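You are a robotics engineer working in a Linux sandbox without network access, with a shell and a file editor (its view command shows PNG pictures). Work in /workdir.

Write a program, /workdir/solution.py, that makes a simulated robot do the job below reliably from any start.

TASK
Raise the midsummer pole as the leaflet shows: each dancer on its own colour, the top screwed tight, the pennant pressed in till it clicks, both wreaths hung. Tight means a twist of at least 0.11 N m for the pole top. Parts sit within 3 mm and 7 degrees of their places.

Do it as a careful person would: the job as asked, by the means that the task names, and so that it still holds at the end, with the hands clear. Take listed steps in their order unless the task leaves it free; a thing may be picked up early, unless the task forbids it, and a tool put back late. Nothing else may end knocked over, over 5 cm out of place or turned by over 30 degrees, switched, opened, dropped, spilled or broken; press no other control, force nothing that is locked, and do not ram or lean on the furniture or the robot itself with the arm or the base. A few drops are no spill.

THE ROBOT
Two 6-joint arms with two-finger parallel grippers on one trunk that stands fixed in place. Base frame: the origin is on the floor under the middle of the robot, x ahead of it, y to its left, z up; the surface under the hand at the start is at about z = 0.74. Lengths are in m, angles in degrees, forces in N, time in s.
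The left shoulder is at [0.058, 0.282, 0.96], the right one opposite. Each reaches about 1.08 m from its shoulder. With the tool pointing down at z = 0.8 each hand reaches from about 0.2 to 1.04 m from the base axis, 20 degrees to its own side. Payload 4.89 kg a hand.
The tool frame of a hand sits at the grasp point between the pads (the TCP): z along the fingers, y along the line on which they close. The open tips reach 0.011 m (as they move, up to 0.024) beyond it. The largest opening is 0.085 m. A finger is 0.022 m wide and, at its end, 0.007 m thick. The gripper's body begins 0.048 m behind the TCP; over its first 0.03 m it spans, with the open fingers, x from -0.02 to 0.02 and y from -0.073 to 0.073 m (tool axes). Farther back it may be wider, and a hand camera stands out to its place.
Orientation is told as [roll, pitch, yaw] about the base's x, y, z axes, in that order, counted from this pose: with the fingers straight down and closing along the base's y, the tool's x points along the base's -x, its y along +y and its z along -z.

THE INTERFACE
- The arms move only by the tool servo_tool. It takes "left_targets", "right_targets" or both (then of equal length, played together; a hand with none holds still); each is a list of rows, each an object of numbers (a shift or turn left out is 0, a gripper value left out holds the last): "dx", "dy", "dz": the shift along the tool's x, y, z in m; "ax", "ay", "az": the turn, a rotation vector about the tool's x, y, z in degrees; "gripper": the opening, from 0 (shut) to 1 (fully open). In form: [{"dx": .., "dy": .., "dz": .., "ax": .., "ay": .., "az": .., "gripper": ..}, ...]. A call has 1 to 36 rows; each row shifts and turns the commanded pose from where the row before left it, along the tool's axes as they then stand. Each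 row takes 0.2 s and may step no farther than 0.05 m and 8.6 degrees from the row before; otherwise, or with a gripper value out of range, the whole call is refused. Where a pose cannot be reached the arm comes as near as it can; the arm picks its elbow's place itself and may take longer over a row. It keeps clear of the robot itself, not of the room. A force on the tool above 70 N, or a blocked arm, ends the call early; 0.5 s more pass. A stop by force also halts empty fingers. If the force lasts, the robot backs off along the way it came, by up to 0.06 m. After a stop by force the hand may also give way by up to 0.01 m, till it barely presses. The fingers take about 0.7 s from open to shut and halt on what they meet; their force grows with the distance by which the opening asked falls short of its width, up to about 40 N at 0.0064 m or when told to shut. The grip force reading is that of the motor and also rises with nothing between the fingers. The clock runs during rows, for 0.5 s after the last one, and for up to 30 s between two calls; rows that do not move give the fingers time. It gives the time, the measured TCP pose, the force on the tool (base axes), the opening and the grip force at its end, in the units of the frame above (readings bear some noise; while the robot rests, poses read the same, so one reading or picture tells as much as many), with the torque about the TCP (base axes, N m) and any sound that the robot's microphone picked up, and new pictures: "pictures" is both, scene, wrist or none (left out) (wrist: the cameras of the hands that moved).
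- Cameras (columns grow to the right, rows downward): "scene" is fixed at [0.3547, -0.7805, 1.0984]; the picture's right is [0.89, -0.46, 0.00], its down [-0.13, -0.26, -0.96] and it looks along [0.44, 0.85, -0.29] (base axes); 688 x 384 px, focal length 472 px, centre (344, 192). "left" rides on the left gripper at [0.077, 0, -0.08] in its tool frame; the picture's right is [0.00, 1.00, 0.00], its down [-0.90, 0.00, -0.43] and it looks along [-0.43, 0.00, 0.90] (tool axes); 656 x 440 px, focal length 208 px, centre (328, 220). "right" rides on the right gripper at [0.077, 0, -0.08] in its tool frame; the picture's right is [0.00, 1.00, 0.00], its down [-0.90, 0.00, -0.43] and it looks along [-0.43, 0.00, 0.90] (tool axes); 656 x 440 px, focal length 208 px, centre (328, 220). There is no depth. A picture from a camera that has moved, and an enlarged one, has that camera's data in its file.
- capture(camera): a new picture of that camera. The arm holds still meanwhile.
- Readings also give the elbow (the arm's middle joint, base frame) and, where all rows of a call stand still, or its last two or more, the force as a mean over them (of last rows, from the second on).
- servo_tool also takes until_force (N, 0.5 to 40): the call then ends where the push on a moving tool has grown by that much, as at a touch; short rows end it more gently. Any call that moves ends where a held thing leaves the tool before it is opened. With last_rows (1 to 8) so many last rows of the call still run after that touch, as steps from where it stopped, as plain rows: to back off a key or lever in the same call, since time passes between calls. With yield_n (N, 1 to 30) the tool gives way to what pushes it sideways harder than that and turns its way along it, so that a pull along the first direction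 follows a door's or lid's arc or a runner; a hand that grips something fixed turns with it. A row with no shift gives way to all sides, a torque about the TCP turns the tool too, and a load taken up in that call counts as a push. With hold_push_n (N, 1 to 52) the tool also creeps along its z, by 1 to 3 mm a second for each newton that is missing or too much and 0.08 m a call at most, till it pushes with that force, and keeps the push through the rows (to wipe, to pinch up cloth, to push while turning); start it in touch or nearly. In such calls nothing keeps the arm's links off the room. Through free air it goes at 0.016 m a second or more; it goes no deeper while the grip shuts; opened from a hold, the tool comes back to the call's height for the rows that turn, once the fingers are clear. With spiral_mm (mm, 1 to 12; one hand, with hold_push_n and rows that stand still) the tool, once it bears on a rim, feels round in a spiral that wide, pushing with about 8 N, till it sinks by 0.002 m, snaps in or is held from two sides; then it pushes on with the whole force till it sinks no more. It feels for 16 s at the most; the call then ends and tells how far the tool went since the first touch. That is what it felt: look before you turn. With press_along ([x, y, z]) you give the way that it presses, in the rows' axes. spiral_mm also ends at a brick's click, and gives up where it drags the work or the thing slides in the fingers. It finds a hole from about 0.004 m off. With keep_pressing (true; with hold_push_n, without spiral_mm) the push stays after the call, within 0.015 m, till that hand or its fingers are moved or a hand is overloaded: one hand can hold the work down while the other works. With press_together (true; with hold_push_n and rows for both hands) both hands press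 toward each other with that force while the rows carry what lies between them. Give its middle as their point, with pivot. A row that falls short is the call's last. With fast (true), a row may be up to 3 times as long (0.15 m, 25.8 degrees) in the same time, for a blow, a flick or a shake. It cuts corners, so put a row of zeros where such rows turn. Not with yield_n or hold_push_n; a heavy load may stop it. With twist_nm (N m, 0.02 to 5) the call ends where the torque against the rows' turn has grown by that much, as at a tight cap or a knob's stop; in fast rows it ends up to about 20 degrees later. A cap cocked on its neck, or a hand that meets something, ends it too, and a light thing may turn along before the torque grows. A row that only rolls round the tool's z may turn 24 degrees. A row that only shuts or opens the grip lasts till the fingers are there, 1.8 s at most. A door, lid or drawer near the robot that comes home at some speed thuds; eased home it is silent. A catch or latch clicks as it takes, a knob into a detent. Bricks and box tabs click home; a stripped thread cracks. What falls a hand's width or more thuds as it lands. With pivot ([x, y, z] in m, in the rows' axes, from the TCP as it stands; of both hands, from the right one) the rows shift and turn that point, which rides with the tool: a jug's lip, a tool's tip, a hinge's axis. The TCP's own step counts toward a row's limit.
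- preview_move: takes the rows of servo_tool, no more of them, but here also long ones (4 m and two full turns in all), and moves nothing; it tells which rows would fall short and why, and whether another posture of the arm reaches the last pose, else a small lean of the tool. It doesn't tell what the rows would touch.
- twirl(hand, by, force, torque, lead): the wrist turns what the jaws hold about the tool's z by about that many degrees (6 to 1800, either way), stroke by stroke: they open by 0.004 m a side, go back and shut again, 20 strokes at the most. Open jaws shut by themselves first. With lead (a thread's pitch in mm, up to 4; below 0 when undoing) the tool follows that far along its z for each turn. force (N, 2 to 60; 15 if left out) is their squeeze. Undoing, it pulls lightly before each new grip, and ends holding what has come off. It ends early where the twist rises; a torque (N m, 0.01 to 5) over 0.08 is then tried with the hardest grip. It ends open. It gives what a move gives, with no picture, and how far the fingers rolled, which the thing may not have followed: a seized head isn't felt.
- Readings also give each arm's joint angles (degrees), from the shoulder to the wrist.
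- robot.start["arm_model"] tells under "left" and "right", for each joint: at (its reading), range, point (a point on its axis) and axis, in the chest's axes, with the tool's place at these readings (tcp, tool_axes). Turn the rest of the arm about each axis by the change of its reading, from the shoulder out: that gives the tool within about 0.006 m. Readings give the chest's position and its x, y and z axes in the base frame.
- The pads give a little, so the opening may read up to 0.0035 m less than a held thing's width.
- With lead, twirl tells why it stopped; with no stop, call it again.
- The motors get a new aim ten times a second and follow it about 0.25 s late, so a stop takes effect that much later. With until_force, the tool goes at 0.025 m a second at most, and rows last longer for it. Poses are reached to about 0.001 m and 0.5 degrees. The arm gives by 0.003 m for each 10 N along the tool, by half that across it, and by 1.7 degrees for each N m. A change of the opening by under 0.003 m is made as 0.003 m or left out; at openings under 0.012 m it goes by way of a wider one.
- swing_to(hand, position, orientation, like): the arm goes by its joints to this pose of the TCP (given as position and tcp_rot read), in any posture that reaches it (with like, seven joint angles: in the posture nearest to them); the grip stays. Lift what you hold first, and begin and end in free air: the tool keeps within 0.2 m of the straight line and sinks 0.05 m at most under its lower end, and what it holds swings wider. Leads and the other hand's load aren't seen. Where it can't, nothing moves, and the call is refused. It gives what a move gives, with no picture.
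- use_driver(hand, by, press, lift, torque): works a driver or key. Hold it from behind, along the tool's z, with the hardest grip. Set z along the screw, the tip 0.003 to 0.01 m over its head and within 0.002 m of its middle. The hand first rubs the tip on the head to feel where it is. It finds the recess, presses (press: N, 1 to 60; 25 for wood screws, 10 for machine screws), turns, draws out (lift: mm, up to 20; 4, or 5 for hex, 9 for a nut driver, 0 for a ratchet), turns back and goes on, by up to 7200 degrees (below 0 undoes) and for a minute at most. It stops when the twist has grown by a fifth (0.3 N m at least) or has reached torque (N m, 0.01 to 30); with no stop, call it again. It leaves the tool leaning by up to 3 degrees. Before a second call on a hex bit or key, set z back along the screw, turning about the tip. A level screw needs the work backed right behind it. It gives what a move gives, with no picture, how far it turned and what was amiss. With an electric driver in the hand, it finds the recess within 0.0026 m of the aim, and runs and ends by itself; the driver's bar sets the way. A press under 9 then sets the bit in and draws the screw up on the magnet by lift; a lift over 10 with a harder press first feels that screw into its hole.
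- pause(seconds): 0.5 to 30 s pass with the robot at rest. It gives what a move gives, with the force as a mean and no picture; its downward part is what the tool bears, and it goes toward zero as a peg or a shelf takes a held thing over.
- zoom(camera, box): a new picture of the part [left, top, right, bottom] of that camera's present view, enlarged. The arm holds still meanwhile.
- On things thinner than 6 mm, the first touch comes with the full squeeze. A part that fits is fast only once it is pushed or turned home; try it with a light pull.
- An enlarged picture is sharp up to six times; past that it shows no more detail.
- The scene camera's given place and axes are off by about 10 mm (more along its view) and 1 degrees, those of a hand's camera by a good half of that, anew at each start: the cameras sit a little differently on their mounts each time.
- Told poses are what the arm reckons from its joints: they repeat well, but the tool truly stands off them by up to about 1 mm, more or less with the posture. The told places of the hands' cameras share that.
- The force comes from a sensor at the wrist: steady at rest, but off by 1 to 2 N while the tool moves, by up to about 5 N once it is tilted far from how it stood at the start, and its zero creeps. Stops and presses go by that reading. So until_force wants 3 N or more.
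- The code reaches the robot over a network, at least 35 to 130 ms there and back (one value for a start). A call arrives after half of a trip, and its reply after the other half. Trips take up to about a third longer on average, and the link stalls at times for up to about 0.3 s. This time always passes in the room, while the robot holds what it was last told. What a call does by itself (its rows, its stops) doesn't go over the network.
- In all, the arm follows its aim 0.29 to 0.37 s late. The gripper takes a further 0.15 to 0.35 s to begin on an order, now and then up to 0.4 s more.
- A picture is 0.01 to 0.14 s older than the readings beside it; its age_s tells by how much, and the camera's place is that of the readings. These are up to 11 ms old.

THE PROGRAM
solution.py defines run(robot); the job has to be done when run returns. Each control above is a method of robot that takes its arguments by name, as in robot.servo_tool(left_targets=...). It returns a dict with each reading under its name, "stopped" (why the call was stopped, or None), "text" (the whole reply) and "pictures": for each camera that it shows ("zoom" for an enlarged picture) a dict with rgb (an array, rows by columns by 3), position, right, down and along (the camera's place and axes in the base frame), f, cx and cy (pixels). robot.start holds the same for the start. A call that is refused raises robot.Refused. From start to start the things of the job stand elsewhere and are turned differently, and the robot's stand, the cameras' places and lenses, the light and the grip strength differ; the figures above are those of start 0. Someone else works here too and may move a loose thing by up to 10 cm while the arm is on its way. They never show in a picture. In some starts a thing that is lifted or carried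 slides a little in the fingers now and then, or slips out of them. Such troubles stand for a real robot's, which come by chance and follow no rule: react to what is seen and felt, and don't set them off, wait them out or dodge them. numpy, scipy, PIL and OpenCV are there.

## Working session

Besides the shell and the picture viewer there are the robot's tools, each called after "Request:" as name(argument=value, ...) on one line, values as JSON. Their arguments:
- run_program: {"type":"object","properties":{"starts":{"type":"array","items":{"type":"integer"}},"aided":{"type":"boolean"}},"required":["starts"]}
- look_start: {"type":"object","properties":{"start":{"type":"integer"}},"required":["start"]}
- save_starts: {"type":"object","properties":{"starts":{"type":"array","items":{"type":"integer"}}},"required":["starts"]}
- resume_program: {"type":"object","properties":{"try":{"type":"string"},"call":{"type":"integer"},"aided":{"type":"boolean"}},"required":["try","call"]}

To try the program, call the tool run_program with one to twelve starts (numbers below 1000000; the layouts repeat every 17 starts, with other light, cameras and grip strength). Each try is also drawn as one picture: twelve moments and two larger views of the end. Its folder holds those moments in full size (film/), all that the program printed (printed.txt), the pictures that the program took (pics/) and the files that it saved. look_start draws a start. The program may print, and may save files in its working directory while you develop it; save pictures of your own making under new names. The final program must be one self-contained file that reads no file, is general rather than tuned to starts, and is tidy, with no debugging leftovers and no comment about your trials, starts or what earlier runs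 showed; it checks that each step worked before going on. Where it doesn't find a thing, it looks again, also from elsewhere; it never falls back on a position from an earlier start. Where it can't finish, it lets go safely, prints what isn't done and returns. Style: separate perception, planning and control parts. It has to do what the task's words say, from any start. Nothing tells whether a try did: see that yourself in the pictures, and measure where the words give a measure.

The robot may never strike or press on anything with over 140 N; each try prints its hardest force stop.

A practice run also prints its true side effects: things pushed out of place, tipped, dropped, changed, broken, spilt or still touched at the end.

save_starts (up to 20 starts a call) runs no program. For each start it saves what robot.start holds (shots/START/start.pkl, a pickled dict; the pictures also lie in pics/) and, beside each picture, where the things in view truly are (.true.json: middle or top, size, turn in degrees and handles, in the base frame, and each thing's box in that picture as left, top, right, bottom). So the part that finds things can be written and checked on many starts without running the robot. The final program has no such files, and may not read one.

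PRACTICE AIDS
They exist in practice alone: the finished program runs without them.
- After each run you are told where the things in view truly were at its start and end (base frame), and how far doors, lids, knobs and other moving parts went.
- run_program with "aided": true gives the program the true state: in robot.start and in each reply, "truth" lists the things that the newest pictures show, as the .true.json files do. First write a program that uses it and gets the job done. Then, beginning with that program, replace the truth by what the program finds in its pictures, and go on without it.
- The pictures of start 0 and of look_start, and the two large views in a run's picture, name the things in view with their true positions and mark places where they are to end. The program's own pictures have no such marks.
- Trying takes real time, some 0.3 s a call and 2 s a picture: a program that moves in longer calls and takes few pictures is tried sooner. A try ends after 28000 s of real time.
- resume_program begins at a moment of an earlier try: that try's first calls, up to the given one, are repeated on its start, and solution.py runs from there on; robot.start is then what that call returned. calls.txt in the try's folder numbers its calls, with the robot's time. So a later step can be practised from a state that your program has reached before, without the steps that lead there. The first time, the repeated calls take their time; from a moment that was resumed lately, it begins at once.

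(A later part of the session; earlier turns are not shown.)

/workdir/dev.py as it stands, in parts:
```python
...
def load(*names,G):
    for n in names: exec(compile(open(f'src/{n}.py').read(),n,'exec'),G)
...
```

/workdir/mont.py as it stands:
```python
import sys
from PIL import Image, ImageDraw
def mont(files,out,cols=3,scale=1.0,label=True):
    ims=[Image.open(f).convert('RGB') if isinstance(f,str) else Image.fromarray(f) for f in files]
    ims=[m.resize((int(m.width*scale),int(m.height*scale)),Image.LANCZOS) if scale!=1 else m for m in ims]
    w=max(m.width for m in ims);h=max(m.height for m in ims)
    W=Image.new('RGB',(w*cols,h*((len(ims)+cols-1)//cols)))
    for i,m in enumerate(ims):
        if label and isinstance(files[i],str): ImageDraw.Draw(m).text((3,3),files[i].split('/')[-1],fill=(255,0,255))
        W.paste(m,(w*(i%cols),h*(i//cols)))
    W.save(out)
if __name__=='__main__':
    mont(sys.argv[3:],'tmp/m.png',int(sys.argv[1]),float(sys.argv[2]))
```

View /workdir/runs/014_start0/film.png

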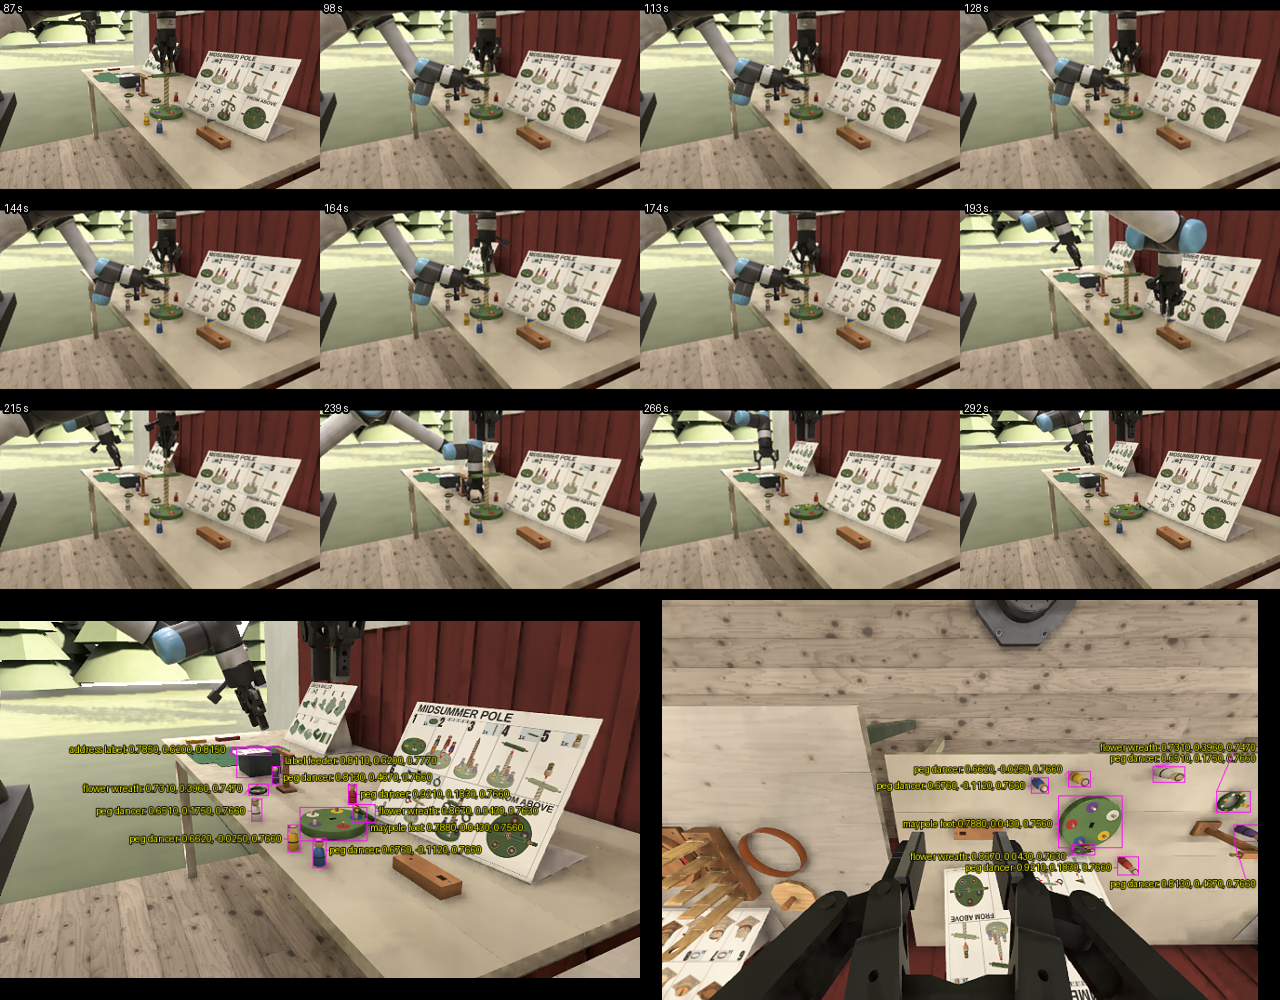

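```bash
cd /workdir && ls runs/014_start0/pics/*.png | wc -l; python3 - <<'E'
import pickle
from mont import mont
L=pickle.load(open('runs/014_start0/log.pkl','rb'))
print([ (i,e['name']) for i,e in enumerate(L)])
for e in L[6:12]: print(e['name'],e['state']['left_joint angles'],e['state']['left_elbow'],e['state']['time'])
mont([e['pic']['rgb'] for e in L[:12]],'tmp/m.png',4,.6)
E
```

```text
18
[(0, 'pen'), (1, 'pen held'), (2, 'top'), (3, 'hover'), (4, 'pushed'), (5, 'pen in'), (6, 'wreath'), (7, 'held'), (8, 'held2'), (9, 'bar'), (10, 'thr'), (11, 'hung'), (12, 'wreath'), (13, 'held'), (14, 'held2'), (15, 'bar'), (16, 'thr'), (17, 'hung')]
wreath [4.9, 49.9, 0.0, 67.5, 117.6, 90.0, 50.5] [0.383, 0.385, 1.234] 237.4
held [4.9, 47.1, 0.0, 64.9, 112.0, 90.0, 48.9] [0.37, 0.3871, 1.2492] 243.3
held2 [-0.6, 67.3, 0.0, 49.6, 88.1, 4.6, -118.6] [0.4519, 0.417, 1.124] 249.8
bar [-0.6, 67.3, 0.0, 49.6, 88.1, 4.6, -118.6] [0.4519, 0.417, 1.124] 249.8
thr [-0.6, 65.1, 0.0, 57.5, 132.8, 4.6, -82.8] [0.4462, 0.417, 1.1392] 255.1
hung [-4.2, 60.0, 0.0, 56.3, 84.9, 5.1, -124.3] [0.4271, 0.4401, 1.1731] 257.6
```

View /workdir/tmp/m.png

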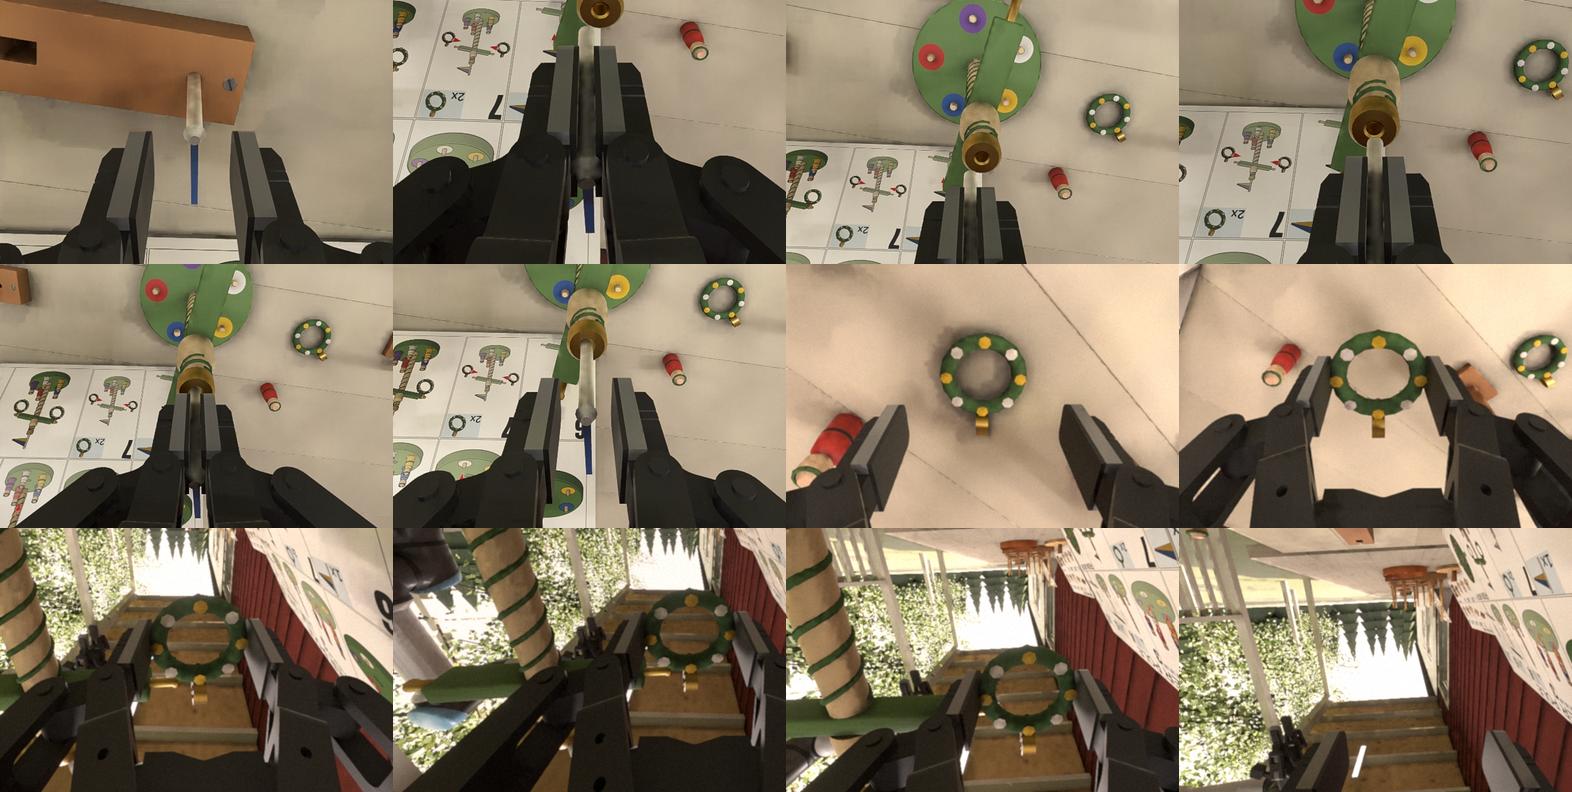

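```bash
cd /workdir
python3 - <<'E'
from PIL import Image
import glob,numpy as np
from mont import mont
fs=sorted(glob.glob('runs/014_start0/film/*.png'))
print(Image.open(fs[0]).size)
ims=[]
for i,b in ((3,(0,0,420,260)),(6,(0,0,420,260)),(7,(200,0,620,260)),(9,(0,0,420,260))):
    ims.append(np.array(Image.open(fs[i]).convert('RGB').crop(b).resize((840,520),Image.BICUBIC)))
mont(ims,'tmp/m.png',2,1)
E
```

```text
(640, 400)
```

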